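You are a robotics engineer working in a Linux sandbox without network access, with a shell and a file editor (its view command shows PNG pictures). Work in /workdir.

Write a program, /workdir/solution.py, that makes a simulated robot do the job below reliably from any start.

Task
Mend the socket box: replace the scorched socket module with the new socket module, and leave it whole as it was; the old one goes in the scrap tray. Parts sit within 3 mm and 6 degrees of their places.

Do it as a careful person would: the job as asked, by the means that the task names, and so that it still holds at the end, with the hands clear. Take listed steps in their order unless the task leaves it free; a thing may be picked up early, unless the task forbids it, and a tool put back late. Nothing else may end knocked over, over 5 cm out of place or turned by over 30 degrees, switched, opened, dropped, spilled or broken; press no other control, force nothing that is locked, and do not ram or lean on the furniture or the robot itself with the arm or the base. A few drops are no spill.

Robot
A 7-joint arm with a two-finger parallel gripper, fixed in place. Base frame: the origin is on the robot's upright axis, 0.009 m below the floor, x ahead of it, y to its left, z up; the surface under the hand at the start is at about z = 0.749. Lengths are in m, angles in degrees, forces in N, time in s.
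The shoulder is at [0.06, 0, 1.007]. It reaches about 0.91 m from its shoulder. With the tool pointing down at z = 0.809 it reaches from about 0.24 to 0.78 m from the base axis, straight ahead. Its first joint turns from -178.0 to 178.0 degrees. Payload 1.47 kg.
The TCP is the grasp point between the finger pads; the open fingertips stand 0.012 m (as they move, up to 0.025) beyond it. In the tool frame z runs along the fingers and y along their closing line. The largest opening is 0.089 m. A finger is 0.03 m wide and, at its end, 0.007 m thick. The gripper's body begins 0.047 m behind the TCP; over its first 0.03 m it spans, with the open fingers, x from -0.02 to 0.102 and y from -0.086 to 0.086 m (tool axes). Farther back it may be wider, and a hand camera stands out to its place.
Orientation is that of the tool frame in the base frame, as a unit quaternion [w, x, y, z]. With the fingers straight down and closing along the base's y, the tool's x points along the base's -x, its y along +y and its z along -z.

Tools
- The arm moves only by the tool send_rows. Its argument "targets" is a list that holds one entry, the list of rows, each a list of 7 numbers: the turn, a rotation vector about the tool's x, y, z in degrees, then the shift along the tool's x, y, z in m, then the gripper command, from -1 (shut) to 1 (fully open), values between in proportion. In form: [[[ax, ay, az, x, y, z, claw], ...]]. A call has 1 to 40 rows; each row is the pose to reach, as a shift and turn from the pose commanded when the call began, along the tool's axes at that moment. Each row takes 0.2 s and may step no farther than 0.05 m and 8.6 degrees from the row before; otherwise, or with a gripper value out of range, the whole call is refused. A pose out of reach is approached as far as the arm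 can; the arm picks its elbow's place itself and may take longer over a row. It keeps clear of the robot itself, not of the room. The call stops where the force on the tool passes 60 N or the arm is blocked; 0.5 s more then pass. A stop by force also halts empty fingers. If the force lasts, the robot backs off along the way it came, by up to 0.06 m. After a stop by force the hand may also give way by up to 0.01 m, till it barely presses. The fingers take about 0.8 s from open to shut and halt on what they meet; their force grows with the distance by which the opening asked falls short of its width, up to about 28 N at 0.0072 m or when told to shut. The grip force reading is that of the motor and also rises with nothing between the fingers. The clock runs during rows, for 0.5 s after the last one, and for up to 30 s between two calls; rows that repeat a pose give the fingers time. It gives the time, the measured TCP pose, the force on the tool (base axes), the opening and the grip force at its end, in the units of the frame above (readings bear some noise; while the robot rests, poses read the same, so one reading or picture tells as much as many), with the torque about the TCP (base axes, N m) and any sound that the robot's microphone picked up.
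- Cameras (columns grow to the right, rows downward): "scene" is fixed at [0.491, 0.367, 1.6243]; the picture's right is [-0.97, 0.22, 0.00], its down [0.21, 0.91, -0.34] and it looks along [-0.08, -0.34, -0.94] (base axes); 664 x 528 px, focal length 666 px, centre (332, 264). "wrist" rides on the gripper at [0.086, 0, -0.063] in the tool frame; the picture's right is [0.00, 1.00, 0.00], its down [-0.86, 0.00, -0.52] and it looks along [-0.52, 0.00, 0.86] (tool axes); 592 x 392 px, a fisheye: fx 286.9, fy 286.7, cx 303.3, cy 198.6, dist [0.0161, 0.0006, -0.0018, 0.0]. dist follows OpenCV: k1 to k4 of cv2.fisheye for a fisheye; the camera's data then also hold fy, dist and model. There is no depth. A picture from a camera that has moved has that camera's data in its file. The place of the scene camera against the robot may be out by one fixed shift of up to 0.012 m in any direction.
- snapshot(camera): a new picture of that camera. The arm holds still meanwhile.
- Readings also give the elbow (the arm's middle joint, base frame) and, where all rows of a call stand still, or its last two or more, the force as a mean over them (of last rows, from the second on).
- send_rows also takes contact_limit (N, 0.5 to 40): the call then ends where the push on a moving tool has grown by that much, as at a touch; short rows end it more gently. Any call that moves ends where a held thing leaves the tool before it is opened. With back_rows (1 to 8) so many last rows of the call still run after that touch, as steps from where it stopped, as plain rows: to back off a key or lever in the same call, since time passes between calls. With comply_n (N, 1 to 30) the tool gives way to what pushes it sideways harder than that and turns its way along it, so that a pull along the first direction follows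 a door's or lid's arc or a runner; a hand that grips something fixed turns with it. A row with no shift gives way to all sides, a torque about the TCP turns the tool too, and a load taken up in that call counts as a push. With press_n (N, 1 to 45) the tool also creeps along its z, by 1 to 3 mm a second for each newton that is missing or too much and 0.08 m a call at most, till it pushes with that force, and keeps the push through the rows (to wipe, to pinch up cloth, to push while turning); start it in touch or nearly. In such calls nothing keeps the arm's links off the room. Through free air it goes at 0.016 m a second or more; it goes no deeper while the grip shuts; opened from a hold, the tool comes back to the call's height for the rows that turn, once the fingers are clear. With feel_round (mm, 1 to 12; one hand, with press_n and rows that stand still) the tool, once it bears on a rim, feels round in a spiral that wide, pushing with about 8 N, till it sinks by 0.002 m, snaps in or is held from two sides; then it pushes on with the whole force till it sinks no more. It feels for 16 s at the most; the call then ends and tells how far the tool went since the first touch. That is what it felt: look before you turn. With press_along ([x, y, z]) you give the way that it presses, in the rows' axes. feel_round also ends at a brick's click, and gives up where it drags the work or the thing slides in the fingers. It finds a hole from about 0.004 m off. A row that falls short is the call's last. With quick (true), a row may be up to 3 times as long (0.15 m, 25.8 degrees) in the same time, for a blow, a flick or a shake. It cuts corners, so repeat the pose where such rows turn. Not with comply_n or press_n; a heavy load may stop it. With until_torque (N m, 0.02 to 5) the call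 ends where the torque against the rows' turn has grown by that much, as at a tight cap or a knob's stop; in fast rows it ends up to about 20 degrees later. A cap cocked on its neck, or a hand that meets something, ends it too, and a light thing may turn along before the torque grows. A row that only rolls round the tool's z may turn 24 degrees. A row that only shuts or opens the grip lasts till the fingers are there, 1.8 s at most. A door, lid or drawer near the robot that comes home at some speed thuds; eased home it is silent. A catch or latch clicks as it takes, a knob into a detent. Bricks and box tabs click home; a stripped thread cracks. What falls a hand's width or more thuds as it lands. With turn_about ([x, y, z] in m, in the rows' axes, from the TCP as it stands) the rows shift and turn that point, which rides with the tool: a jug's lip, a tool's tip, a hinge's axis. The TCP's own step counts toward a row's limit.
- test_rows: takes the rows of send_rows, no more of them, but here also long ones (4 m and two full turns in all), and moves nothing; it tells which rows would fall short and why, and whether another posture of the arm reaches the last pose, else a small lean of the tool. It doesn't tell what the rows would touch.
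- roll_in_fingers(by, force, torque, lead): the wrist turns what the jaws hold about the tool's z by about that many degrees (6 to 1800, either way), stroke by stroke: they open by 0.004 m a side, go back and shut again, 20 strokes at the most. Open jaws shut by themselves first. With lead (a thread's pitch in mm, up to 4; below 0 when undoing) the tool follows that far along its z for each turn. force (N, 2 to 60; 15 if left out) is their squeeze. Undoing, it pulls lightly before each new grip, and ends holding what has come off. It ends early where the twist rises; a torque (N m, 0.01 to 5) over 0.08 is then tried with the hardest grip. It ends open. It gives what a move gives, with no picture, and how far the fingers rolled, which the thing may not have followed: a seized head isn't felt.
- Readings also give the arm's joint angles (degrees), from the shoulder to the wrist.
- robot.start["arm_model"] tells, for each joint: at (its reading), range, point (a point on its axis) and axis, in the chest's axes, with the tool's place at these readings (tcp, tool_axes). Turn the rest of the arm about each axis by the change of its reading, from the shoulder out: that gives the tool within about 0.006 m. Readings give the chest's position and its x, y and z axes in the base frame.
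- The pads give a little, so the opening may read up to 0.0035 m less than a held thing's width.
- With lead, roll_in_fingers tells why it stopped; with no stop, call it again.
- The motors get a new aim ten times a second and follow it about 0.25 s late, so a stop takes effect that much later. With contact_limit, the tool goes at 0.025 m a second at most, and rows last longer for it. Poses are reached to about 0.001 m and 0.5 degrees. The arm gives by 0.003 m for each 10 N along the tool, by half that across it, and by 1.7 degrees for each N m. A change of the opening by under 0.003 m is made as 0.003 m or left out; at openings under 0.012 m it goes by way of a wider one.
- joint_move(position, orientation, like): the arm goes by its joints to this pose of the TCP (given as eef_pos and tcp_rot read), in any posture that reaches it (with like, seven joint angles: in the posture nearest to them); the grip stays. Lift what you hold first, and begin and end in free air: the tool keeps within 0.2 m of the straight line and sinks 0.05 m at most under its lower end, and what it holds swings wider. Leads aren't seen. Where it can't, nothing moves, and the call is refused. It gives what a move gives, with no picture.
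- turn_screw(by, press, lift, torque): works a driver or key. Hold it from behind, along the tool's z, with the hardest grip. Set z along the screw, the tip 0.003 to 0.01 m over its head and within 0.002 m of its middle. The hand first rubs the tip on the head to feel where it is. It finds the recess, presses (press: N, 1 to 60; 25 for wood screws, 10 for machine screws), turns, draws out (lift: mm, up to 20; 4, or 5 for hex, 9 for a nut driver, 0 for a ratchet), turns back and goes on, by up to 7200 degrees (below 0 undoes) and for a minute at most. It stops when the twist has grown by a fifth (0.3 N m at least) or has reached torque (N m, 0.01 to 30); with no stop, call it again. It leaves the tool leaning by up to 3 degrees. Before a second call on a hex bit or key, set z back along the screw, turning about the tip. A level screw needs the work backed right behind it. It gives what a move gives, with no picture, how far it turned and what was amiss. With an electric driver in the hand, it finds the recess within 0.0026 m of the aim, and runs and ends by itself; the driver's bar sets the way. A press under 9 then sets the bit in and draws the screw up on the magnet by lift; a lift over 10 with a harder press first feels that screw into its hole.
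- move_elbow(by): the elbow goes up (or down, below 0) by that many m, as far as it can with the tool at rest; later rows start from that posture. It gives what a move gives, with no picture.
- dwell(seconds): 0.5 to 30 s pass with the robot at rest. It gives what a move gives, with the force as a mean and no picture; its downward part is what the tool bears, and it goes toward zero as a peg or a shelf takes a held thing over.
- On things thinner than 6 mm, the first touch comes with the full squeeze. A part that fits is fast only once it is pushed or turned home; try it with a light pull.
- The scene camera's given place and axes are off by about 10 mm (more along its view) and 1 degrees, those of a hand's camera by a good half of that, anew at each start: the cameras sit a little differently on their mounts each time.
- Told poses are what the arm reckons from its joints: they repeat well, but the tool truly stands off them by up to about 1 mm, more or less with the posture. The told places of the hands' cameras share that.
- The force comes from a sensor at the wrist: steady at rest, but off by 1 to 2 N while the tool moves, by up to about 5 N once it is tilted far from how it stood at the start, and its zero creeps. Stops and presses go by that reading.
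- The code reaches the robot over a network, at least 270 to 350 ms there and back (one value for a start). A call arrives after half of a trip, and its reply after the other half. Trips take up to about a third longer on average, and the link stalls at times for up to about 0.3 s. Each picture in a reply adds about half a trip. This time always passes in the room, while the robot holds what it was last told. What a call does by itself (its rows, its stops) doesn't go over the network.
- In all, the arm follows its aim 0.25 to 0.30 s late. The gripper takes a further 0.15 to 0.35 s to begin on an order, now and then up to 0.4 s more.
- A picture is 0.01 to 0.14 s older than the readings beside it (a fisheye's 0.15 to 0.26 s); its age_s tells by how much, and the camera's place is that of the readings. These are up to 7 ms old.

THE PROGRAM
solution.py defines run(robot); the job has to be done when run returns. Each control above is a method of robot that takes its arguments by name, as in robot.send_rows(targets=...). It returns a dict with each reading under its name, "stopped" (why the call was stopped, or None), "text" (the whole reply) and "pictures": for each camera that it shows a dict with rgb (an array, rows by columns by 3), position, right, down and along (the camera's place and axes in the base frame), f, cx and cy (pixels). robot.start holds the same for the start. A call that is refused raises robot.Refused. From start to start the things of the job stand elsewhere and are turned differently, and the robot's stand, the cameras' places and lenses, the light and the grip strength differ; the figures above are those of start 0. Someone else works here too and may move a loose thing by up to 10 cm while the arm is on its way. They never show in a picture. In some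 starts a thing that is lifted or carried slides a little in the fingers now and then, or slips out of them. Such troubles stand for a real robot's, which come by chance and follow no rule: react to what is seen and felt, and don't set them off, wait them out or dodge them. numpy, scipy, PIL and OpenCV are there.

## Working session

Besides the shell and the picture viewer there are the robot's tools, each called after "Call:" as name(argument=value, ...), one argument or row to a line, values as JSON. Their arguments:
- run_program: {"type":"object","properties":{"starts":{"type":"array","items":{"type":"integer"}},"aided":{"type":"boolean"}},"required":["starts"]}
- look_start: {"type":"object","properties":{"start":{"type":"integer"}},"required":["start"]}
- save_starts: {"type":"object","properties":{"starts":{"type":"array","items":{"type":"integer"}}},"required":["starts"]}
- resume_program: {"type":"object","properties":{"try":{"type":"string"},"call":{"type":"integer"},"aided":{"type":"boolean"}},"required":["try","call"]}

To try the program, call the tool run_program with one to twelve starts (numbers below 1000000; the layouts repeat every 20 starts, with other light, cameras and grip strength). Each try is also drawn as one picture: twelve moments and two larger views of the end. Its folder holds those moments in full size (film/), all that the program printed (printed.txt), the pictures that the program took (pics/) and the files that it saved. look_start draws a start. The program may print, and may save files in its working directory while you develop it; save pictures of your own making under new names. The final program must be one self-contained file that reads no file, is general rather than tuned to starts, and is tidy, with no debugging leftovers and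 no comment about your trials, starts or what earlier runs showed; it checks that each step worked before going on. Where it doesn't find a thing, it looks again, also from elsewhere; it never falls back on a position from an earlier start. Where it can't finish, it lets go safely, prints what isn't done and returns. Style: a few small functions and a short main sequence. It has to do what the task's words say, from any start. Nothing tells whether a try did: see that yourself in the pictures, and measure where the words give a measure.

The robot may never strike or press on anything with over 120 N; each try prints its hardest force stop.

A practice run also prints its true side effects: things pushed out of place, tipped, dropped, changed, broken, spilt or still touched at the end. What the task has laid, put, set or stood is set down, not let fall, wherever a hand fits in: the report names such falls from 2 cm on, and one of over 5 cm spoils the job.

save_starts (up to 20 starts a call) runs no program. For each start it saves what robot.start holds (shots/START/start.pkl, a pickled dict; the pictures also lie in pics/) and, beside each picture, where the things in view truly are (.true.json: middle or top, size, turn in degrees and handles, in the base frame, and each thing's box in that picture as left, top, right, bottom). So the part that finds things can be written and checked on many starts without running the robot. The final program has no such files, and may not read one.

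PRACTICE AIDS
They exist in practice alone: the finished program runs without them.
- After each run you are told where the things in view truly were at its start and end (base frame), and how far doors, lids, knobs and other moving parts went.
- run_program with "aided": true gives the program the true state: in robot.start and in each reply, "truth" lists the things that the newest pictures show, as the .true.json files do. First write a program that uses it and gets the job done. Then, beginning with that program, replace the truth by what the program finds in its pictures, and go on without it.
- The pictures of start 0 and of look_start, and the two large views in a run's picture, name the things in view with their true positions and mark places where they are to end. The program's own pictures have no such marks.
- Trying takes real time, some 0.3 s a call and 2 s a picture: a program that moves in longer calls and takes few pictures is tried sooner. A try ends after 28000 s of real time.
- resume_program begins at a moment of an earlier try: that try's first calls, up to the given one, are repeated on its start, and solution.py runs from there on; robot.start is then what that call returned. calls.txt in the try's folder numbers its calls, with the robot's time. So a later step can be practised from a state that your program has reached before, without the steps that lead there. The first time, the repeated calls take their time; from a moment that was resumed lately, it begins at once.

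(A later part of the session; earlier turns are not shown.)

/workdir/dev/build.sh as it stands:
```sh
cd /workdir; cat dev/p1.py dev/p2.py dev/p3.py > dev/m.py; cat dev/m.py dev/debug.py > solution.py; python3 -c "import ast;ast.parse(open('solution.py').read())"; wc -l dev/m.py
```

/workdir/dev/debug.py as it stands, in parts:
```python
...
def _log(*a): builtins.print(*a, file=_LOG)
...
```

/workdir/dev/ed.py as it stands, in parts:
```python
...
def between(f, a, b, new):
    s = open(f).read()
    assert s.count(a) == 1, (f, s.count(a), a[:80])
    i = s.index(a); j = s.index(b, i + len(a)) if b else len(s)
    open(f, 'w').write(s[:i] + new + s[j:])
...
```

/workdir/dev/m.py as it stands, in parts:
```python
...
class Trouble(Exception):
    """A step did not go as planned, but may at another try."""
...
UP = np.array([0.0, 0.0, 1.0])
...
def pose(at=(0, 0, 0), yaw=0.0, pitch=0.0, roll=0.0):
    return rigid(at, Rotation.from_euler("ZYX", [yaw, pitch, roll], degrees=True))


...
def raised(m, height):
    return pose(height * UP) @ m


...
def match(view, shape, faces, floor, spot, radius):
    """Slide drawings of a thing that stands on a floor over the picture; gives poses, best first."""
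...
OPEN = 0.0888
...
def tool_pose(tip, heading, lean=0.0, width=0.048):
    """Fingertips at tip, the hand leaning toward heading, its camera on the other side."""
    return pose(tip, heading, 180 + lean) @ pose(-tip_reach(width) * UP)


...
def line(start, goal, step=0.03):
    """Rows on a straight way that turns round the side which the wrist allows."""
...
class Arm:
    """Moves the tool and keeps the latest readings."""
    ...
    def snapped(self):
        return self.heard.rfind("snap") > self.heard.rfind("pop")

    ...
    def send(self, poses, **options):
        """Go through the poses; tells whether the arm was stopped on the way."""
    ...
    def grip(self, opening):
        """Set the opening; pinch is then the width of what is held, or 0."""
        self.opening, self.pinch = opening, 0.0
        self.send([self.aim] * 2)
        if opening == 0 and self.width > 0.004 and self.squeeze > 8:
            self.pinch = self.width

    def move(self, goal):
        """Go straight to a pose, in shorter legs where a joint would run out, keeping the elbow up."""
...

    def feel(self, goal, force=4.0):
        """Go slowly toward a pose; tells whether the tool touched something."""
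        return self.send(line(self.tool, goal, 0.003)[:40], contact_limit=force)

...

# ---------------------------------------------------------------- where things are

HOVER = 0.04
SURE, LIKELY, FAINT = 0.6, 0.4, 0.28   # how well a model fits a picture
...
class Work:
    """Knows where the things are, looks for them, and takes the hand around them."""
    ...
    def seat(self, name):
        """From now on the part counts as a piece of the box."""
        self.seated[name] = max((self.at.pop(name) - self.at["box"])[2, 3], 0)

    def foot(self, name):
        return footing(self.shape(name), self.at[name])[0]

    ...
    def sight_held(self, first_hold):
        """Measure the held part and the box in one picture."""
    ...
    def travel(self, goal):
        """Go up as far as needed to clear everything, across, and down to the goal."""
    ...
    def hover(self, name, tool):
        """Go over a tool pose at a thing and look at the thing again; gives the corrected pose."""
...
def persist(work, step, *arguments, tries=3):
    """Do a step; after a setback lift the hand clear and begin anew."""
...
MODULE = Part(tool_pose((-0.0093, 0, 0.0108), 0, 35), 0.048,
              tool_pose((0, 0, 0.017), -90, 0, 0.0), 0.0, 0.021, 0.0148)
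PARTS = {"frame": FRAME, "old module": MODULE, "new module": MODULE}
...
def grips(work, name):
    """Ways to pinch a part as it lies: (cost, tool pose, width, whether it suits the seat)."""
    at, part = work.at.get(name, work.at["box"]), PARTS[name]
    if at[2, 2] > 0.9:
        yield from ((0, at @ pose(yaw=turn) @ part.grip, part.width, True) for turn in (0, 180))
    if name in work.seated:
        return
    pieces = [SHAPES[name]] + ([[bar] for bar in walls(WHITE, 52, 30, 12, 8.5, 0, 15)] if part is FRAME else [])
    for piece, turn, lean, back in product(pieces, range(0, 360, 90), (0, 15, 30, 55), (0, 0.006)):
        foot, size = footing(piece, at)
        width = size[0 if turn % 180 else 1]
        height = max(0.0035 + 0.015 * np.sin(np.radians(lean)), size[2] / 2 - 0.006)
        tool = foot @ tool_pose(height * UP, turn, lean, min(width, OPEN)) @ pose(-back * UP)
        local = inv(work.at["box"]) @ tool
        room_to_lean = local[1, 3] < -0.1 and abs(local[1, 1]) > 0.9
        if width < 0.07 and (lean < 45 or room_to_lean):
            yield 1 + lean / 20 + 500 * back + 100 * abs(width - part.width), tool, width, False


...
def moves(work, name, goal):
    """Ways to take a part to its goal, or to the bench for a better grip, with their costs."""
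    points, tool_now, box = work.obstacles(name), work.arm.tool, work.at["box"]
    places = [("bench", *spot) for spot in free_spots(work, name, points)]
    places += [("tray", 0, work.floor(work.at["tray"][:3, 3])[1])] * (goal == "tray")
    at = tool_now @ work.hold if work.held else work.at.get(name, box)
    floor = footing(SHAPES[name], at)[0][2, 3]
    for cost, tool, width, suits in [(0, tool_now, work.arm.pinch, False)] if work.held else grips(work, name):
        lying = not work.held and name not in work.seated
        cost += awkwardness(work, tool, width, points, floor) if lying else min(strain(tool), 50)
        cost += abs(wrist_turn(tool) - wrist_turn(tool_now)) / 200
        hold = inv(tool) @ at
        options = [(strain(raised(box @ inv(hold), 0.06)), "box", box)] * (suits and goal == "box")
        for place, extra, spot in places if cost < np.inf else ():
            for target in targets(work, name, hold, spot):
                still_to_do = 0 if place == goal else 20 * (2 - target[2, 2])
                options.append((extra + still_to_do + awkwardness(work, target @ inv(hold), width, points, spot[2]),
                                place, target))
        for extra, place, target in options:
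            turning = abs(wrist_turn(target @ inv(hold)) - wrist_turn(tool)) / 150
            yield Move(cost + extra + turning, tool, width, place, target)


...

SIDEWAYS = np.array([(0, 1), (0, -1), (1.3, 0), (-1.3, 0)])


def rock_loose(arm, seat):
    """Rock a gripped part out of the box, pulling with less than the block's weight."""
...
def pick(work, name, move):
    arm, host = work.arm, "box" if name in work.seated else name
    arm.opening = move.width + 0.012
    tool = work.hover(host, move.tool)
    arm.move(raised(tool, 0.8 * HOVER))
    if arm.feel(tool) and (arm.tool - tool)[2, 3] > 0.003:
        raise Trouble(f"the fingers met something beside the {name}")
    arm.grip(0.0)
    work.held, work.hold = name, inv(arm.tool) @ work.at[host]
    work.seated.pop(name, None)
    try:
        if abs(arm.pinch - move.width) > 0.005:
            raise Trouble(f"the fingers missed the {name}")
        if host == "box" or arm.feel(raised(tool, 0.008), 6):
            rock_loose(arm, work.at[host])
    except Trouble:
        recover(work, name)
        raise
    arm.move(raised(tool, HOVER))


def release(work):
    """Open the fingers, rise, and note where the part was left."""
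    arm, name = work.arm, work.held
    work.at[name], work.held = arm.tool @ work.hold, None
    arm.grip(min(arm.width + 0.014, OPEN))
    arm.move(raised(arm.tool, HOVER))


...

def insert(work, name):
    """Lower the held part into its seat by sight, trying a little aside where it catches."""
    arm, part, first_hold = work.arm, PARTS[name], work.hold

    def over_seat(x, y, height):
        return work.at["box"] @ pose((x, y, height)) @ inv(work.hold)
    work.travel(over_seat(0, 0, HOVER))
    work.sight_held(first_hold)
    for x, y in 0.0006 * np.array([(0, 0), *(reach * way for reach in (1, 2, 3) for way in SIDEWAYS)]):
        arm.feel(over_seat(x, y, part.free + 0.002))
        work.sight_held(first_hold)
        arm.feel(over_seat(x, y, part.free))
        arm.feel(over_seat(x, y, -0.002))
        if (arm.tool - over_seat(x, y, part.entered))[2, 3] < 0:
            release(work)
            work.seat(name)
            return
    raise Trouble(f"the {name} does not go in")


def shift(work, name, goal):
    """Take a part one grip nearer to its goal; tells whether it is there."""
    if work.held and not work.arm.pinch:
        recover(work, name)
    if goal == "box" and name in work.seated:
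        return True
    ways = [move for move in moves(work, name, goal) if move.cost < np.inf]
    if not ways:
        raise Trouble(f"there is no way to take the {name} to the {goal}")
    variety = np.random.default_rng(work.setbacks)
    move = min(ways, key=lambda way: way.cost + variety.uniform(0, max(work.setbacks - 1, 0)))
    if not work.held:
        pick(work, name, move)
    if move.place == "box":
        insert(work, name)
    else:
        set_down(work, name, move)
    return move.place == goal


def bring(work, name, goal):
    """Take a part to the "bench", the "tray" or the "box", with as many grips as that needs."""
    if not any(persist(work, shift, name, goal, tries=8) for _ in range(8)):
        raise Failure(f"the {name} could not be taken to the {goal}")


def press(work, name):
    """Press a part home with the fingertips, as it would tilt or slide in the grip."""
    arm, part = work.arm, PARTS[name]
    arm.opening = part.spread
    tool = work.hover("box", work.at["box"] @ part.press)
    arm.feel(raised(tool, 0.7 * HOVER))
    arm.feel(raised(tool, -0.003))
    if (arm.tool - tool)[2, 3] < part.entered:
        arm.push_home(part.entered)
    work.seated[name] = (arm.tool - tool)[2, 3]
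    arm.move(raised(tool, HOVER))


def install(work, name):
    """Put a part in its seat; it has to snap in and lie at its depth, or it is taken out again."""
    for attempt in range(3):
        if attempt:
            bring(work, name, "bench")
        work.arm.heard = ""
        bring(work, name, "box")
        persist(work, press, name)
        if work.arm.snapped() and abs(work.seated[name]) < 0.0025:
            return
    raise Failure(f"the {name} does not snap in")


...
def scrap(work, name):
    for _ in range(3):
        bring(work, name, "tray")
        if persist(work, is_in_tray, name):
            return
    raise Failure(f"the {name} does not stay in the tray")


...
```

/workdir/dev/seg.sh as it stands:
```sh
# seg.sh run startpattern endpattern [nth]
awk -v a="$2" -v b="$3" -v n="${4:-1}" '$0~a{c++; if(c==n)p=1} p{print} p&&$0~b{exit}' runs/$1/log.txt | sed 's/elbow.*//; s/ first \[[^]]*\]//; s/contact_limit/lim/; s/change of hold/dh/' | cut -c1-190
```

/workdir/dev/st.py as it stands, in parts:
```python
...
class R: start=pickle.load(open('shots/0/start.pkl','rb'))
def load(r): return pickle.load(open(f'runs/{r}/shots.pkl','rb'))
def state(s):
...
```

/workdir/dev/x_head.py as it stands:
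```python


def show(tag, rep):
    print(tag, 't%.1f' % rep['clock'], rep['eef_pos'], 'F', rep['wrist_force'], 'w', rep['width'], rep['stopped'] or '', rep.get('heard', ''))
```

View /workdir/v/a.png

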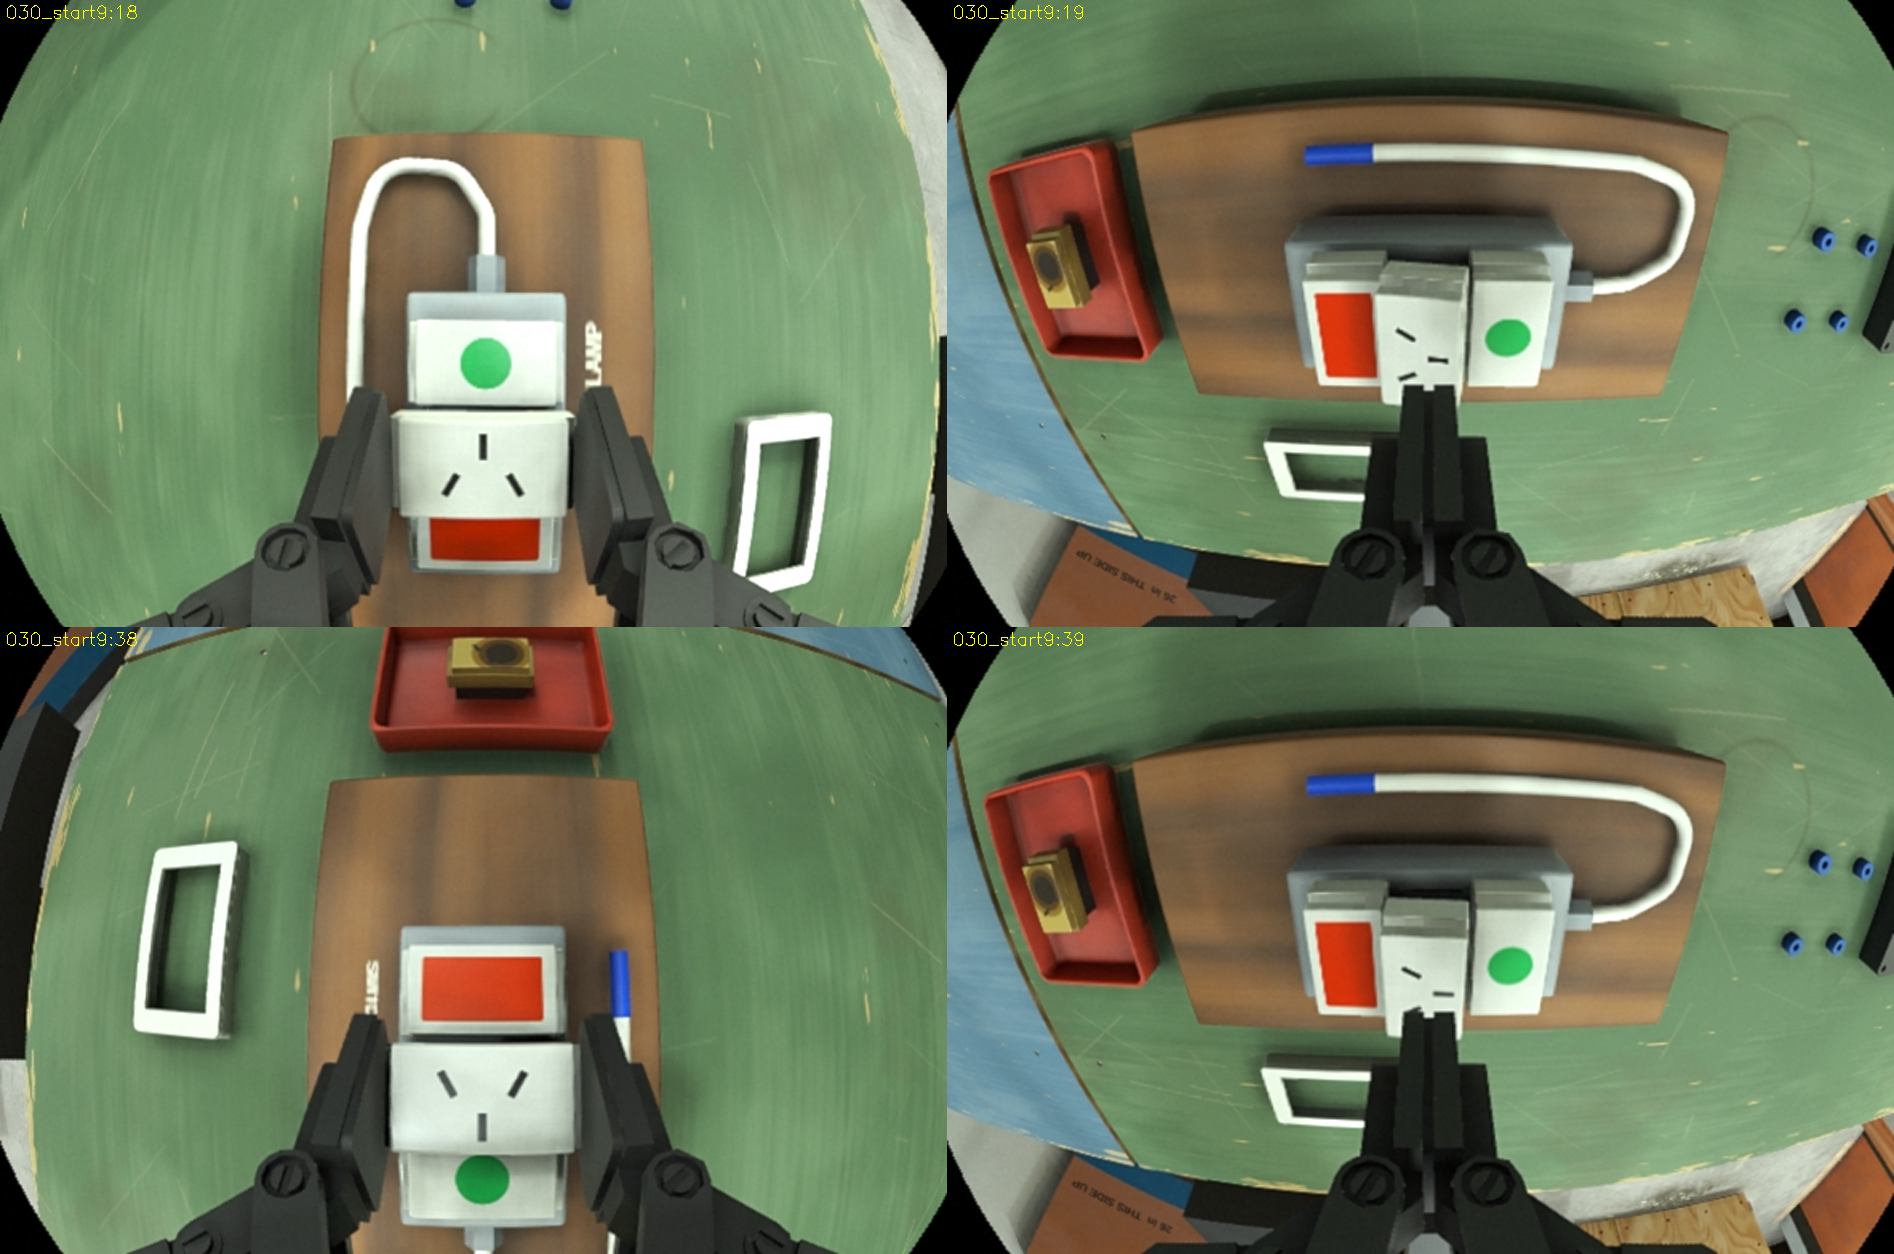

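```bash
cd /workdir && awk '/^PRESS new/{p=1} p&&/shot/{s=$3} p&&/touch/{getline; t=$NF} /^SEAT/{seat=$4} /^PRESSED/{p=0; printf "%s:seat %s touch %s end %s | ", s, seat, t, $5}' runs/030_start11/log.txt; cat > dev/crop.py <<'E'
import sys,pickle,cv2,numpy as np
# crop.py cols scale x0,y0,x1,y1 run:idx ...
cols,sc=int(sys.argv[1]),float(sys.argv[2]); x0,y0,x1,y1=map(int,sys.argv[3].split(',')); ims=[]
for a in sys.argv[4:]:
    r,ii=a.split(':'); S=pickle.load(open(f'runs/{r}/shots.pkl','rb'))
    for i in ii.split(','):
        im=cv2.resize(np.ascontiguousarray(S[int(i)]['rgb'][y0:y1,x0:x1,::-1]),None,fx=sc,fy=sc,interpolation=cv2.INTER_CUBIC)
        cv2.putText(im,f'{i}',(5,18),0,0.6,(0,255,255),1); ims.append(im)
while len(ims)%cols: ims.append(ims[0]*0)
cv2.imwrite('v/a.png',np.vstack([np.hstack(ims[i:i+cols]) for i in range(0,len(ims),cols)]))
E
L=$(awk '/^PRESS new/{p=1} p&&/shot/{printf "%s,", $3; p=0}' runs/030_start11/log.txt | cut -d, -f1-8); python3 dev/crop.py 4 2.2 220,120,390,290 030_start11:$L
```

```text
16:seat 9.4 touch 17.77] end 0.1 | 20:seat 9.5 touch 18.0] end 15.0 | 24:seat 8.3 touch 17.39] end 9.2 | 28:seat 11.5 touch 19.21] end 16.2 | 34:seat 14.3 touch 19.16] end 16.2 | 40:seat 14.4 touch 18.86] end 15.9 | 46:seat 9.2 touch 16.93] end 13.5 | 50:seat 9.7 touch 15.01] end 1.0 | 54:seat 9.7 touch 17.34] end 0.0 | 58:seat 9.6 touch 14.47] end 0.2 | 62:seat 9.5 touch 17.87] end 14.9 | 81:seat 9.1 touch 14.73] end 0.4 | 85:seat 9.2 touch 14.53] end 0.5 | 89:seat 9.2 touch 14.22] end 0.6 | 93:seat 9.0 touch 14.59] end 0.9 | 97:seat 9.5 touch 14.57] end 0.9 | 101:seat 9.8 touch 15.84] end 0.2 | 105:seat 9.5 touch 15.15] end 1.2 | 109:seat 9.9 touch 15.18] end 0.6 | 113:seat 10.1 touch 16.12] end 0.1 | 117:seat 9.3 touch 17.1] end 0.4 | 
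```

View /workdir/v/a.png

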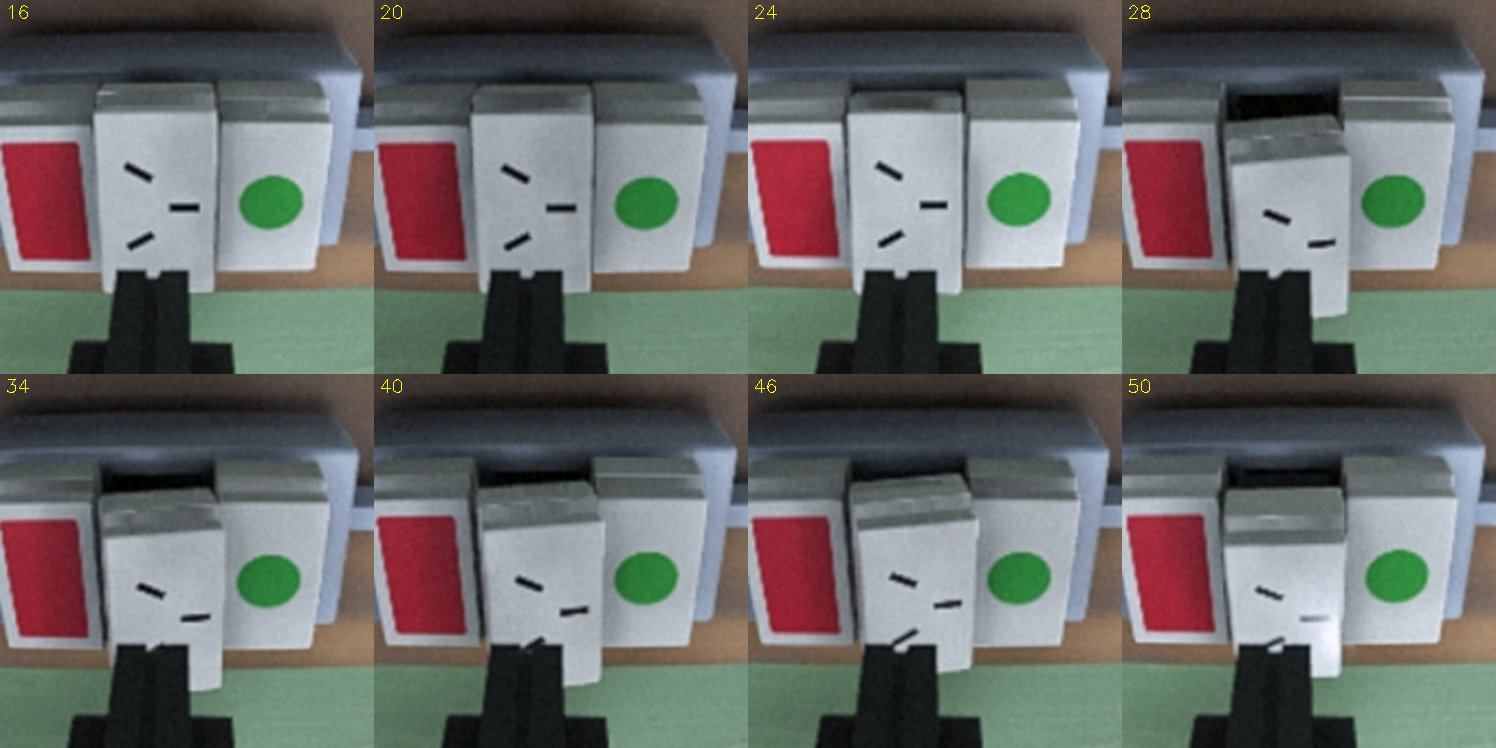

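```bash
cd /workdir && grep -n "^PICK\|^SETDOWN\|^INSERT\|shot\|^CALIB" runs/030_start11/log.txt | head -40 | cut -c1-120 | tail -28; cat dev/m.py dev/x_head.py > solution.py; cat >> solution.py <<'E'
def run(robot):
    arm = Arm(robot); arm.opening = OPEN
    box = pose((0.5575, 0.4014, 0.8198), -54.0)
    arm.move(raised(arm.tool, 0.1))
    for i, (lean, y) in enumerate(((30, 0), (0, 0), (-15, 0))):
        arm.move(box @ tool_pose((0, y, 0.03), -90, lean, OPEN))
        cv2.imwrite('p%d.png' % i, robot.snapshot(camera="wrist")['pictures']['wrist']['rgb'][..., ::-1])
E
```

```text
35:PICK frame cost 2.4 lean -0 turn 267 w 0.060 -> bench [-180.0, -165.0, -74.2] y-0.0 tilt0.0
40:  #35 shot 6
48:SETDOWN frame
55:PICK old module cost 0.2 lean 35 turn 267 w 0.048 -> tray [-212.6, -0.6, -58.1] y0.0 tilt0.1
59:  #56 shot 7
70:SETDOWN old module
75:  #74 shot 8
83:  #83 shot 9
85:PICK new module cost 50.1 lean 28 turn 146 w 0.031 -> bench [20.0, -166.8, -61.5] y-90.0 tilt89.9
91:  #94 shot 10
100:SETDOWN new module
106:PICK new module cost 43.7 lean 0 turn 178 w 0.048 -> bench [21.7, -165.0, -61.4] y0.0 tilt90.2
111:  #116 shot 11
120:SETDOWN new module
126:PICK new module cost 26.3 lean 55 turn 86 w 0.048 -> bench [20.0, -165.0, -60.7] y0.0 tilt0.2
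132:  #140 shot 12
141:SETDOWN new module
148:PICK new module cost 0.0 lean 35 turn 88 w 0.048 -> box [-0.0, 0.0, 0.0] y0.0 tilt0.0
151:  #160 shot 13
160:INSERT new module
165:  #175 shot 14
170:  #177 shot 15
187:  #193 shot 16
201:PICK new module cost 0.5 lean 35 turn 86 w 0.048 -> box [-0.0, 0.0, 0.0] y0.0 tilt0.0
207:  #214 shot 17
218:INSERT new module
221:  #229 shot 18
226:  #231 shot 19
```

Call:
resume_program(
  try="030_start11",
  call=83,
  aided=true,
)

```text
start 11: the program ran to its end; ended at 138 s after 11 calls; force stops 0; side effects: none; picture: runs/032_start11/film.png
truly, at the start (base frame, m): switch module middle [0.542, 0.423, 0.822], turned -54.0 degrees; new socket module middle [0.503, 0.282, 0.758], turned -90.0 degrees; lamp module middle [0.573, 0.38, 0.822], turned -54.0 degrees; cover frame middle [0.558, 0.402, 0.827], turned -54.0 degrees; scorched socket module middle [0.558, 0.402, 0.822], turned -54.0 degrees; mod scrap top [0.432, 0.574, 0.75], turned -54.0 degrees; socket block middle [0.558, 0.402, 0.783], turned -54.0 degrees; scrap tray middle [0.432, 0.574, 0.758], turned -54.0 degrees
truly, at the end (base frame, m): switch module middle [0.542, 0.423, 0.822], turned -54.0 degrees; new socket module middle [0.503, 0.282, 0.758], turned -90.0 degrees; lamp module middle [0.573, 0.38, 0.822], turned -54.0 degrees; cover frame middle [0.319, 0.452, 0.753], turned -54.0 degrees; scorched socket module middle [0.432, 0.573, 0.765], turned -55.0 degrees; mod scrap top [0.433, 0.575, 0.75], turned -54.0 degrees; socket block middle [0.557, 0.401, 0.783], turned -54.0 degrees; scrap tray middle [0.433, 0.575, 0.758], turned -54.0 degrees; rubber damper middle [0.715, 0.211, 0.751], turned 126.0 degrees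; rubber damper middle [0.666, 0.176, 0.751], turned 126.0 degrees; rubber damper middle [0.744, 0.17, 0.751], turned 126.0 degrees; rubber damper middle [0.696, 0.135, 0.751], turned 126.0 degrees; square fan middle [0.793, 0.078, 0.758], turned -51.0 degrees
```

```bash
cd /workdir && python3 - <<'E'
import cv2,numpy as np,pickle
ims=[cv2.imread('runs/032_start11/p%d.png'%i)[130:320,200:400] for i in range(3)]
S=pickle.load(open('runs/030_start11/shots.pkl','rb'))
ims+=[np.ascontiguousarray(S[i]['rgb'][130:320,200:400,::-1]) for i in (10,11,12)]
ims=[cv2.resize((255*(i/255.)**0.6).astype(np.uint8),None,fx=2.6,fy=2.6,interpolation=cv2.INTER_CUBIC) for i in ims]
cv2.imwrite('v/a.png',np.vstack([np.hstack(ims[:3]),np.hstack(ims[3:])]))
E
```

```text
(no output)
```

View /workdir/v/a.png

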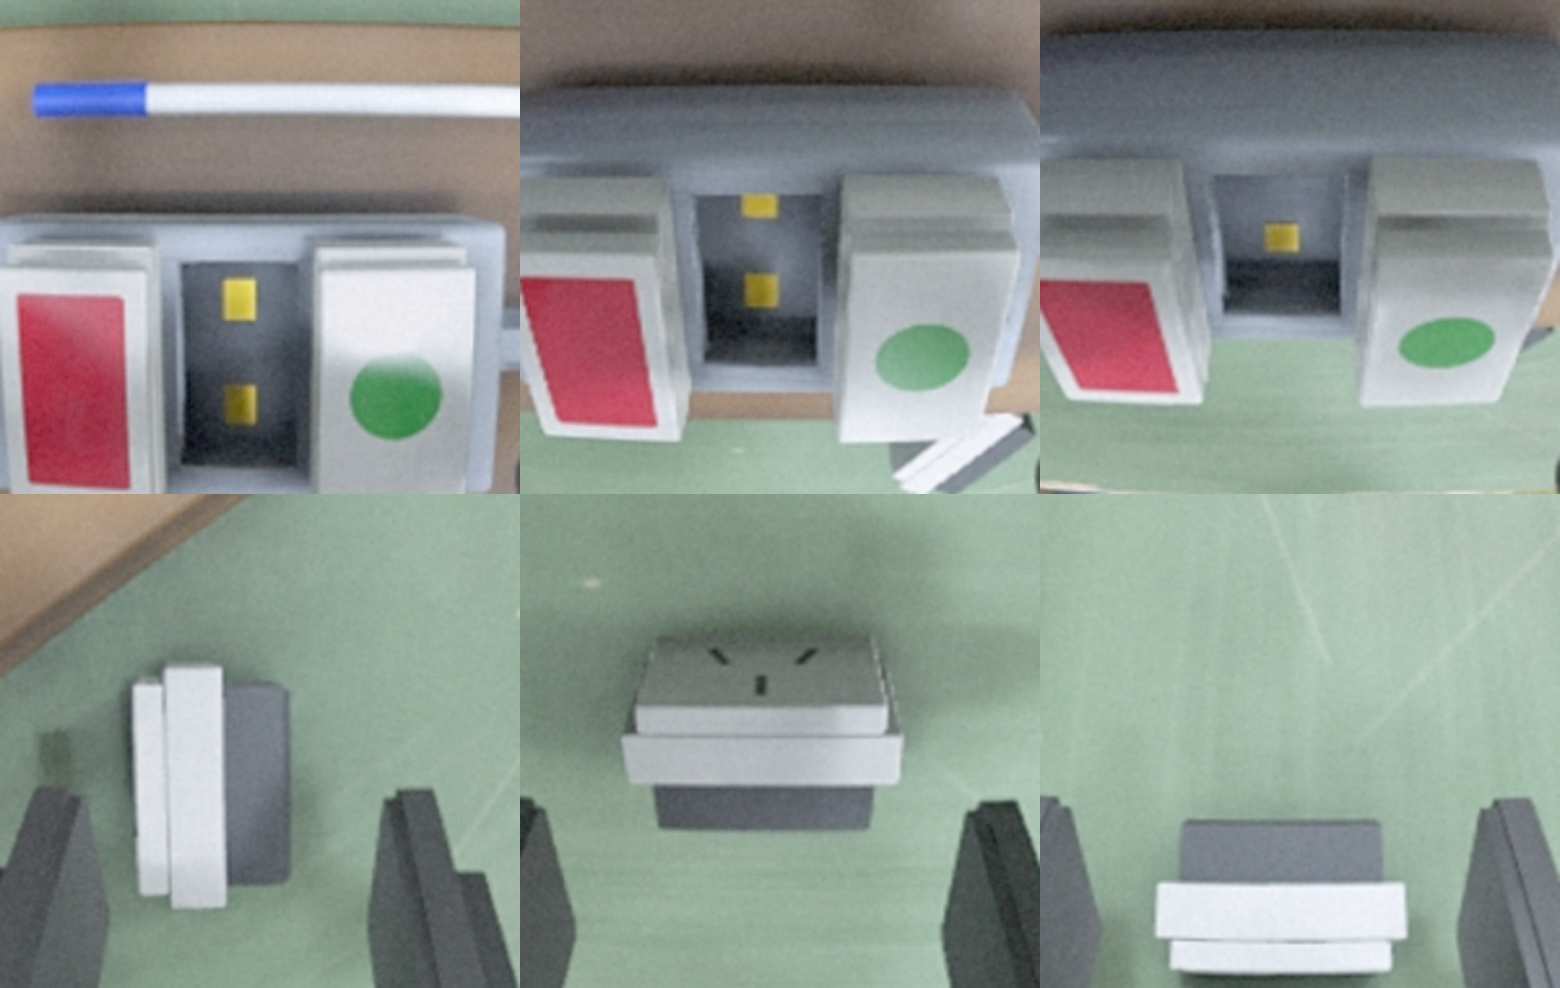

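```bash
cd /workdir && cat > /tmp/e.py <<'E'
import sys; sys.path.insert(0,'dev'); from ed import *
between(P2, "    def feel(self", "\n\n# ---------------------------------------------------------------- where things are", '''    def feel(self, goal, force=4.0, step=0.003):
        """Go slowly toward a pose; tells whether the tool touched something."""
        return self.send(line(self.tool, goal, step)[:40], contact_limit=force)

    def push(self, force, way, poses, **options):
        self.send(poses, press_n=force, press_along=(way @ self.tool[:3, :3]).tolist(), **options)

    def bear_down(self, forces, done):
        """Push down ever harder until it is done, then ease off."""
        for force in forces:
            if not done():
                self.push(force, -UP, [self.aim] * 6, comply_n=2)
        self.push(1, -UP, [self.aim] * 6, comply_n=2)

    def rub(self, done):
        """Slide along a small spiral, bearing down lightly, until it is done."""
        for angle in 225 * np.sqrt(np.arange(1, 19)):
            if not done():
                self.push(3, -UP, [pose(0.0011 * pose(yaw=angle)[:3, 0]) @ self.aim] * 2)
        return done()
''')
sub(P2, '''    def foot(self, name):''', '''    def pose_of(self, name):
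        return raised(self.at["box"], self.seated[name]) if name in self.seated else self.at[name]

    def foot(self, name):''')
sub(P3, 'at, part = work.at.get(name, work.at["box"]), PARTS[name]', 'at, part = work.pose_of(name), PARTS[name]')
sub(P3, 'if work.held else work.at.get(name, box)', 'if work.held else work.pose_of(name)')
sub(P3, 'name, inv(arm.tool) @ work.at[host]', 'name, inv(arm.tool) @ work.pose_of(name)')
sub(P3, 'rock_loose(arm, work.at[host])', 'rock_loose(arm, arm.tool @ work.hold)')
sub(P3, "SIDEWAYS = np.array([(0, 1), (0, -1), (1.3, 0), (-1.3, 0)])\n\n\n", "")
sub(P3, "0.021, 0.0148)", "0.021, 0.012)")
between(P3, "def insert", "def shift", '''def insert(work, name):
    """Lower the held part into its seat by sight and feel, deep enough to stand straight."""
    arm, part, first_hold = work.arm, PARTS[name], work.hold

    def over_seat(height):
        return raised(work.at["box"], height) @ inv(work.hold)

    def below(height):
        return lambda: (arm.tool - over_seat(height))[2, 3] < 0
    work.travel(over_seat(HOVER))
    work.sight_held(first_hold)
    for _ in range(3):
        arm.feel(over_seat(part.free + 0.002))
        work.sight_held(first_hold)
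        arm.feel(over_seat(part.free))
        arm.feel(over_seat(-0.002), 3, 0.0013)
        if arm.rub(below(part.entered)):
            arm.bear_down((8, 12, 16, 19), below(0.007))
            release(work)
            work.seat(name)
            return
    raise Trouble(f"the {name} does not go in")


''')
between(P3, "def press", "def install", '''def press(work, name):
    """Press a part home with the fingertips, as it would slide in the grip."""
    arm, part = work.arm, PARTS[name]
    arm.opening = part.spread
    tool = work.hover("box", work.at["box"] @ part.press)
    arm.feel(raised(tool, 0.7 * HOVER))
    arm.feel(raised(tool, -0.003))
    arm.bear_down((10, 16, 22, 28, 33, 37, 41, 45, 45),
                  lambda: arm.snapped() or not -0.003 < (arm.tool - tool)[2, 3] < part.entered + 0.003)
    work.seated[name] = (arm.tool - tool)[2, 3]
    arm.move(raised(tool, HOVER))


''')
E
python3 /tmp/e.py && sh dev/build.sh; cat > dev/x_cycle.py <<'E'
_rng = np.random.default_rng(1)
_OFF = [np.zeros(3)]
_sight = Work.sight_held
def _biased(self, h):
    _sight(self, h); self.hold = self.hold @ pose(_OFF[0])
Work.sight_held = _biased
def cycle(work, name):
    move = min((m for m in moves(work, name, "box") if m.place == "box"), key=lambda m: m.cost)
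    pick(work, name, move)
    work.arm.heard = ""
    insert(work, name)
def cycles(work, name, n):
    for k in range(n):
        _OFF[0] = np.array([*_rng.uniform(-0.0013, 0.0013, 2), 0]) * (k % 2)
        _log("STRAT", name, np.round(_OFF[0][:2] * 1000, 1))
        try:
            cycle(work, name); press(work, name)
            if not work.arm.snapped(): raise Trouble("no snap")
        except Trouble as e:
            _log("TROUBLE", e); _OFF[0] = np.zeros(3)
            bring(work, name, "bench"); install(work, name)
    _OFF[0] = np.zeros(3)
def _run(robot):
    work = Work(robot)
    persist(work, spot_box); persist(work, measure_box); persist(work, survey)
    bring(work, "frame", "bench"); scrap(work, "old module"); install(work, "new module")
    cycles(work, "new module", 10)
    install(work, "frame")
    cycles(work, "frame", 8)
E
cat > dev/cyc.sh <<'E'
for r in "$@"; do echo "== $r"; awk '/^STRAT/{$1=""; off=$0} /^TROUBLE|^PRINT|Error/{print} /^INSERT/{p=1; s=""; r=0; e=""} p==1&&/feel True/{s=s" touch "$NF-2} p==1&&/press_n.: 3}/{r++} /^SEAT/{seat=($2=="new"?$4:$3); p=2} p==2&&/feel True/{t=$NF-3} p==2&&/snap/{match($0,/press_n.: [0-9]+/); e=substr($0,RSTART+10,RLENGTH-10)} /LIMIT/{match($0,/LIMIT at [0-9]+/); e=e" "substr($0,RSTART,RLENGTH)} /^LOCATE box/{b=$0; sub(/.*\] \[/,"[",b); sub(/ tilt.*/,"",b)} /^PRESSED/{print off, s, "rubs", r, "seat", seat, "top", t, "snap", e, "end", $NF, b; p=0; off=""}' runs/$r/log.txt; done
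E
cat dev/m.py dev/debug.py dev/x_cycle.py > solution.py
```

```text
994 dev/m.py
```

Call:
run_program(
  starts=[9,11],
  aided=true,
)

```text
start 9: the program crashed; ended at 259 s after 192 calls; force stops 0; side effects: none; picture: runs/033_start9/film.png
truly, at the start (base frame, m): switch module middle [0.587, -0.096, 0.819], turned -94.0 degrees; new socket module middle [0.747, -0.275, 0.755], turned 160.0 degrees; lamp module middle [0.583, -0.149, 0.819], turned -94.0 degrees; cover frame middle [0.585, -0.123, 0.824], turned -94.0 degrees; scorched socket module middle [0.585, -0.123, 0.819], turned -94.0 degrees; mod scrap top [0.601, 0.09, 0.747], turned -94.0 degrees; socket block middle [0.585, -0.123, 0.78], turned -94.0 degrees; scrap tray middle [0.601, 0.09, 0.755], turned -94.0 degrees; rubber damper middle [0.522, -0.366, 0.748], turned 86.0 degrees
truly, at the end (base frame, m): switch module middle [0.587, -0.096, 0.819], turned -94.0 degrees; new socket module middle [0.412, -0.212, 0.755], turned 86.0 degrees; lamp module middle [0.584, -0.149, 0.819], turned -94.0 degrees; cover frame middle [0.425, -0.051, 0.75], turned -94.0 degrees; scorched socket module middle [0.601, 0.09, 0.762], turned -94.0 degrees; mod scrap top [0.601, 0.09, 0.747], turned -94.0 degrees; rubber damper middle [0.522, -0.366, 0.748], turned 86.0 degrees; socket block middle [0.585, -0.123, 0.78], turned -94.0 degrees; rubber damper middle [0.519, -0.416, 0.748], turned 86.0 degrees; rubber damper middle [0.582, -0.37, 0.748], turned 86.0 degrees; rubber damper middle [0.579, -0.42, 0.748], turned 86.0 degrees; square fan middle [0.556, -0.522, 0.755], turned -91.0 degrees; scrap tray middle [0.601, 0.09, 0.755], turned -94.0 degrees
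Setback: a pose is out of reach.
Setback: a pose is out of reach.
Setback: a pose is out of reach.
Setback: a pose is out of reach.
Setback: a pose is out of reach.
Setback: a pose is out of reach.
Setback: a pose is out of reach.
Setback: a pose is out of reach.
Traceback (most recent call last):
  File "solution.py", line 1051, in run
    _run(_Rec(robot))
    ~~~~^^^^^^^^^^^^^
  File "solution.py", line 1082, in _run
    bring(work, "frame", "bench"); scrap(work, "old module"); install(work, "new module")
                                                              ~~~~~~~^^^^^^^^^^^^^^^^^^^^
  File "solution.py", line 945, in install
    bring(work, name, "box")
    ~~~~~^^^^^^^^^^^^^^^^^^^
  File "solution.py", line 922, in bring
    if not any(persist(work, shift, name, goal, tries=8) for _ in range(8)):
           ~~~^^^^^^^^^^^^^^^^^^^^^^^^^^^^^^^^^^^^^^^^^^^^^^^^^^^^^^^^^^^^^
  File "solution.py", line 922, in <genexpr>
    if not any(persist(work, shift, name, goal, tries=8) for _ in range(8)):
               ~~~~~~~^^^^^^^^^^^^^^^^^^^^^^^^^^^^^^^^^^
  File "solution.py", line 651, in persist
    raise Failure("too many setbacks")
<run_path>.Failure: too many setbacks

start 11: the program ran to its end; ended at 1860 s after 1311 calls; force stops 6, the hardest at 68 N; side effects: none; picture: runs/033_start11/film.png
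truly, at the start (base frame, m): switch module middle [0.542, 0.423, 0.822], turned -54.0 degrees; new socket module middle [0.503, 0.282, 0.758], turned -90.0 degrees; lamp module middle [0.573, 0.38, 0.822], turned -54.0 degrees; cover frame middle [0.558, 0.402, 0.827], turned -54.0 degrees; scorched socket module middle [0.558, 0.402, 0.822], turned -54.0 degrees; mod scrap top [0.432, 0.574, 0.75], turned -54.0 degrees; socket block middle [0.558, 0.402, 0.783], turned -54.0 degrees; scrap tray middle [0.432, 0.574, 0.758], turned -54.0 degrees
truly, at the end (base frame, m): switch module middle [0.515, 0.393, 0.822], turned -54.0 degrees; new socket module middle [0.531, 0.372, 0.822], turned -54.0 degrees; lamp module middle [0.547, 0.351, 0.822], turned -54.0 degrees; cover frame middle [0.531, 0.372, 0.827], turned -54.0 degrees; scorched socket module middle [0.432, 0.574, 0.765], turned -54.0 degrees; mod scrap top [0.433, 0.575, 0.75], turned -54.0 degrees; socket block middle [0.531, 0.372, 0.783], turned -54.0 degrees; scrap tray middle [0.433, 0.575, 0.758], turned -54.0 degrees; rubber damper middle [0.666, 0.176, 0.751], turned 126.0 degrees; rubber damper middle [0.715, 0.211, 0.751], turned 126.0 degrees; rubber damper middle [0.696, 0.135, 0.751], turned 126.0 degrees; rubber damper middle [0.744, 0.17, 0.751], turned 126.0 degrees; square fan middle [0.793, 0.078, 0.758], turned -51.0 degrees
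```

```bash
cd /workdir && sh dev/cyc.sh 033_start9 033_start11
```

```text
== 033_start9
PRINT Setback: a pose is out of reach.
PRINT Setback: a pose is out of reach.
PRINT Setback: a pose is out of reach.
PRINT Setback: a pose is out of reach.
PRINT Setback: a pose is out of reach.
PRINT Setback: a pose is out of reach.
PRINT Setback: a pose is out of reach.
PRINT Setback: a pose is out of reach.
== 033_start11
  touch 10.4 rubs 0 seat 4.6 top 6.52 snap 33 end 0.6 [554.6, 400.6, 819.4] y-53.7
 new module [0. 0.]  touch 9.77 rubs 0 seat 4.2 top 5.74 snap 37 end 0.6 [552.2, 398.2, 819.4] y-53.7
 new module [-0.9 1.2]  touch 15.63 rubs 10 seat 12.0 top 13.79 snap  end 7.7 [550.2, 395.4, 819.3] y-54.1
TROUBLE no snap
  touch 9.9 rubs 0 seat 4.4 top 6.17 snap 37 end 0.8 [547.7, 393.6, 819.3] y-54.1
 new module [-0. -0.]  touch 9.57 rubs 0 seat 3.8 top 5.57 snap 37 LIMIT at 60 end 0.5 [544.7, 390.7, 819.5] y-54.1
 new module [ 0.9 -0.2]  touch 9.4 rubs 0 seat 4.0 top 6.42 snap 37 LIMIT at 68 end 1.2 [541.7, 388.2, 818.9] y-54.2
 new module [ 0. -0.]  touch 9.3 rubs 0 seat 8.9 top 14.73 snap 37 end 0.3 [542.7, 388.4, 819.5] y-54.0
 new module [0.7 0.1]  touch 9.81 rubs 0 seat 4.0 top 6.01 snap 37 LIMIT at 60 end 0.9 [538.8, 385.4, 819.3] y-54.1
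 new module [-0. 0.]  touch 9.2 rubs 0 seat 3.7 top 6.43 snap 37 LIMIT at 60 end 1.1 [537.6, 384.6, 818.9] y-54.4
 new module [-0.5 -0.1]  touch 9.33 rubs 0 seat 3.9 top 5.98 snap 33 LIMIT at 60 end 0.5 [535.8, 383.6, 819.4] y-55.0
 new module [-0. -0.]  touch 9.86 rubs 0 seat 4.4 top 6.14 snap 37 end 0.2 [532.7, 380.6, 819.7] y-54.7
 new module [-0.8 -0.6]  touch 9.52 rubs 0 seat 4.3 top 5.87 snap 37 LIMIT at 60 end 0.3 [529.3, 377.3, 819.7] y-54.6
  touch 1.52 rubs 0 seat 1.5 top 1.62 snap 10 end 0.6 [528.8, 376.8, 819.5] y-54.7
 frame [ 0. -0.]  touch 1.39 rubs 0 seat 1.4 top 0.72 snap  end 0.2 [528.6, 376.0, 819.7] y-54.5
 frame [-0. 1.2]  touch 1.19 rubs 0 seat 1.2 top 1.7 snap 10 end 0.3 [528.7, 375.8, 819.6] y-54.4
 frame [0. 0.]  touch 5.39 rubs 1 seat 2.2 top 1.36 snap  end 0.9 [529.6, 374.9, 819.1] y-54.3
 frame [ 0.1 -0.6]  touch 0.68 rubs 0 seat 0.6 top 1.23 snap 10 end 0.0 [528.4, 373.7, 820.1] y-54.2
 frame [-0. 0.]  touch 1.09 rubs 0 seat 1.1 top 1.78 snap 10 end 0.6 [529.1, 373.9, 819.4] y-54.1
 frame [ 0. -1.]  touch 0.45 rubs 0 seat 0.4 top 1.34 snap 10 end 0.4 [529.5, 373.0, 819.7] y-54.1
 frame [0. 0.]  touch 5.42 rubs 1 seat 0.9 top 0.78 snap  end 0.4 [529.4, 372.1, 819.8] y-54.1
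 frame [0.3 1.1]  touch 5.67 rubs 13 seat 1.4 top 2.14 snap 10 end 0.7 [530.5, 371.7, 819.2] y-53.8
```

```bash
cd /workdir && sh dev/seg.sh 033_start11 "^INSERT new" "^PRESSED" 3 | grep "lim\|press_n\|^[A-Z]" | sed 's/ M \[[^]]*\]//' | tail -n +7; sh dev/seg.sh 033_start11 "^INSERT new" "^SEAT" 7 | grep "lim\|press_n\|^[A-Z]" | sed 's/ M \[[^]]*\]//' | tail -n +7; grep -n "^PICK" runs/033_start9/log.txt | cut -c1-150
```

```text
  #299 t440 {'lim': 4.0} [0.5478, 0.397, 0.8717] F [-0.1, -1.3, 0.8] w 0.0481 g 27.6   
  #300 t443 {'lim': 3} [0.548, 0.3977, 0.8673] F [0.2, -0.9, 1.8] w 0.0481 g 28.2 stopped in row 7: touch  
  #301 t444 {'press_n': 3} [0.5469, 0.3972, 0.8671] F [0.6, -0.8, 3.3] w 0.0481 g 27.4   
  #302 t445 {'press_n': 3} [0.5472, 0.3961, 0.8673] F [0.0, -0.7, 2.2] w 0.0481 g 27.9   
  #303 t446 {'press_n': 3} [0.5485, 0.3965, 0.8673] F [-0.9, -1.0, 3.7] w 0.0481 g 27.4   
  #304 t448 {'press_n': 3} [0.5489, 0.3973, 0.8673] F [0.0, -1.2, 1.8] w 0.0481 g 27.1   
  #305 t449 {'press_n': 3} [0.5482, 0.3978, 0.8671] F [0.7, -0.9, 3.3] w 0.0481 g 27.9   
  #306 t450 {'press_n': 3} [0.547, 0.3983, 0.8667] F [0.0, -0.9, 0.9] w 0.0481 g 27.1   
  #307 t451 {'press_n': 3} [0.5462, 0.3971, 0.8661] F [-0.2, -0.7, 1.0] w 0.0481 g 27.7   
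  #308 t453 {'press_n': 3} [0.5458, 0.3968, 0.8647] F [-0.4, 0.0, 0.8] w 0.0481 g 28.3   
  #309 t454 {'press_n': 3} [0.5465, 0.3963, 0.8644] F [-1.7, 1.2, 1.7] w 0.0481 g 27.6   
  #310 t455 {'press_n': 3} [0.5475, 0.3967, 0.8634] F [-2.0, 1.1, 1.7] w 0.0481 g 27.7   
  #311 t457 {'press_n': 8} [0.5475, 0.3968, 0.8634] F [-2.1, 0.0, 8.1] w 0.0481 g 28.3   
  #312 t459 {'press_n': 12} [0.5475, 0.3969, 0.8634] F [-1.5, -0.6, 10.8] w 0.0481 g 27.2   
  #313 t461 {'press_n': 16} [0.5477, 0.3971, 0.8633] F [-0.6, -0.7, 16.1] w 0.0481 g 27.9   
  #314 t463 {'press_n': 19} [0.5478, 0.3971, 0.8632] F [-1.4, -1.5, 19.1] w 0.0481 g 28.1   
  #315 t466 {'press_n': 1} [0.5455, 0.3952, 0.8637] F [-0.3, -0.6, 1.5] w 0.0481 g 27.5   
SEAT new module 12.0 
PRESS new module
LOCATE box True best 0.52 of 3 [550.2, 395.4, 819.3] y-54.1 tilt0.2
  #330 t483 {'lim': 4.0} [0.55, 0.3953, 0.8883] F [0.2, -0.1, 0.0] w 0.0 g 22.5   
  #331 t485 {'lim': 4.0} [0.5503, 0.3951, 0.8743] F [0.4, -0.3, 0.8] w 0.0 g 21.9 stopped in row 7: touch  
  #332 t487 {'press_n': 10} [0.551, 0.3958, 0.874] F [0.6, -0.1, 8.3] w 0.0 g 22.1   
  #333 t489 {'press_n': 16} [0.5513, 0.3959, 0.8738] F [0.9, -0.1, 15.3] w 0.0 g 21.3   
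  #334 t492 {'press_n': 22} [0.5517, 0.3963, 0.8735] F [0.9, -0.3, 20.2] w 0.0 g 21.9   
  #335 t494 {'press_n': 28} [0.5522, 0.3966, 0.8731] F [0.3, 0.5, 27.4] w 0.0 g 22.2   
  #336 t496 {'press_n': 33} [0.553, 0.397, 0.8725] F [2.1, 1.3, 31.5] w 0.0 g 21.9   
  #337 t498 {'press_n': 37} [0.554, 0.3977, 0.8713] F [4.2, 2.3, 36.4] w 0.0 g 21.7   
  #338 t500 {'press_n': 41} [0.5551, 0.3984, 0.8705] F [5.7, 4.3, 39.1] w 0.0 g 21.4   
  #339 t502 {'press_n': 45} [0.5552, 0.3986, 0.8692] F [6.8, 4.7, 43.7] w 0.0 g 21.6   
  #340 t504 {'press_n': 45} [0.5548, 0.3984, 0.8682] F [10.6, 7.2, 43.7] w 0.0 g 22.2  [('out of reach, approached as far as the arm can', 'row 5 (row 5: the arm is st
  #341 t505 {'press_n': 1} [0.5547, 0.3983, 0.8682] F [11.0, 8.2, 41.6] w 0.0 g 22.2  [('out of reach, approached as far as the arm can', 'row 1 (row 1: the arm is str
PRESSED new module None 7.7
  #570 t830 {'lim': 4.0} [0.5411, 0.3908, 0.8729] F [-0.2, -0.9, 1.0] w 0.0481 g 27.9   
  #571 t834 {'lim': 3} [0.5418, 0.3913, 0.8616] F [-0.2, -1.0, 2.3] w 0.0481 g 27.4 stopped in row 13: touch  
  #572 t836 {'press_n': 8} [0.5417, 0.3915, 0.8605] F [-0.7, -0.8, 7.4] w 0.0481 g 27.8   
  #573 t838 {'press_n': 12} [0.5419, 0.3916, 0.8601] F [-2.6, -2.3, 11.9] w 0.0481 g 27.5   
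  #574 t840 {'press_n': 16} [0.5418, 0.3914, 0.8592] F [-1.5, -1.9, 15.3] w 0.0481 g 27.9   
  #575 t842 {'press_n': 1} [0.5413, 0.3909, 0.8612] F [1.3, 1.0, 2.2] w 0.0481 g 27.4   
SEAT new module 8.9 
41:PICK frame cost 3.5 lean -0 turn 99 w 0.060 -> bench [-60.0, -165.0, -74.2] y0.0 tilt0.1
60:PICK old module cost 0.2 lean 35 turn 99 w 0.048 -> tray [-213.0, -0.8, -58.1] y0.0 tilt0.0
88:PICK new module cost 46.8 lean 15 turn 182 w 0.048 -> bench [98.3, -165.0, -61.4] y-0.0 tilt90.0
112:PICK new module cost 31.9 lean 55 turn 299 w 0.048 -> bench [100.0, -165.0, -60.7] y180.0 tilt0.1
129:PICK new module cost 31.0 lean 55 turn 299 w 0.048 -> bench [100.0, -165.0, -60.7] y180.0 tilt0.1
140:PICK new module cost 31.0 lean 55 turn 299 w 0.048 -> bench [100.0, -165.0, -60.7] y180.0 tilt0.1
150:PICK new module cost 31.0 lean 55 turn 299 w 0.048 -> bench [100.0, -165.0, -60.7] y180.0 tilt0.1
160:PICK new module cost 31.0 lean 55 turn 299 w 0.048 -> bench [100.0, -165.0, -60.7] y180.0 tilt0.1
170:PICK new module cost 33.3 lean 55 turn 299 w 0.048 -> bench [60.0, -165.0, -60.7] y180.0 tilt0.1
180:PICK new module cost 31.0 lean 55 turn 299 w 0.048 -> bench [100.0, -165.0, -60.7] y180.0 tilt0.1
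190:PICK new module cost 31.0 lean 55 turn 299 w 0.048 -> bench [100.0, -165.0, -60.7] y180.0 tilt0.1
```

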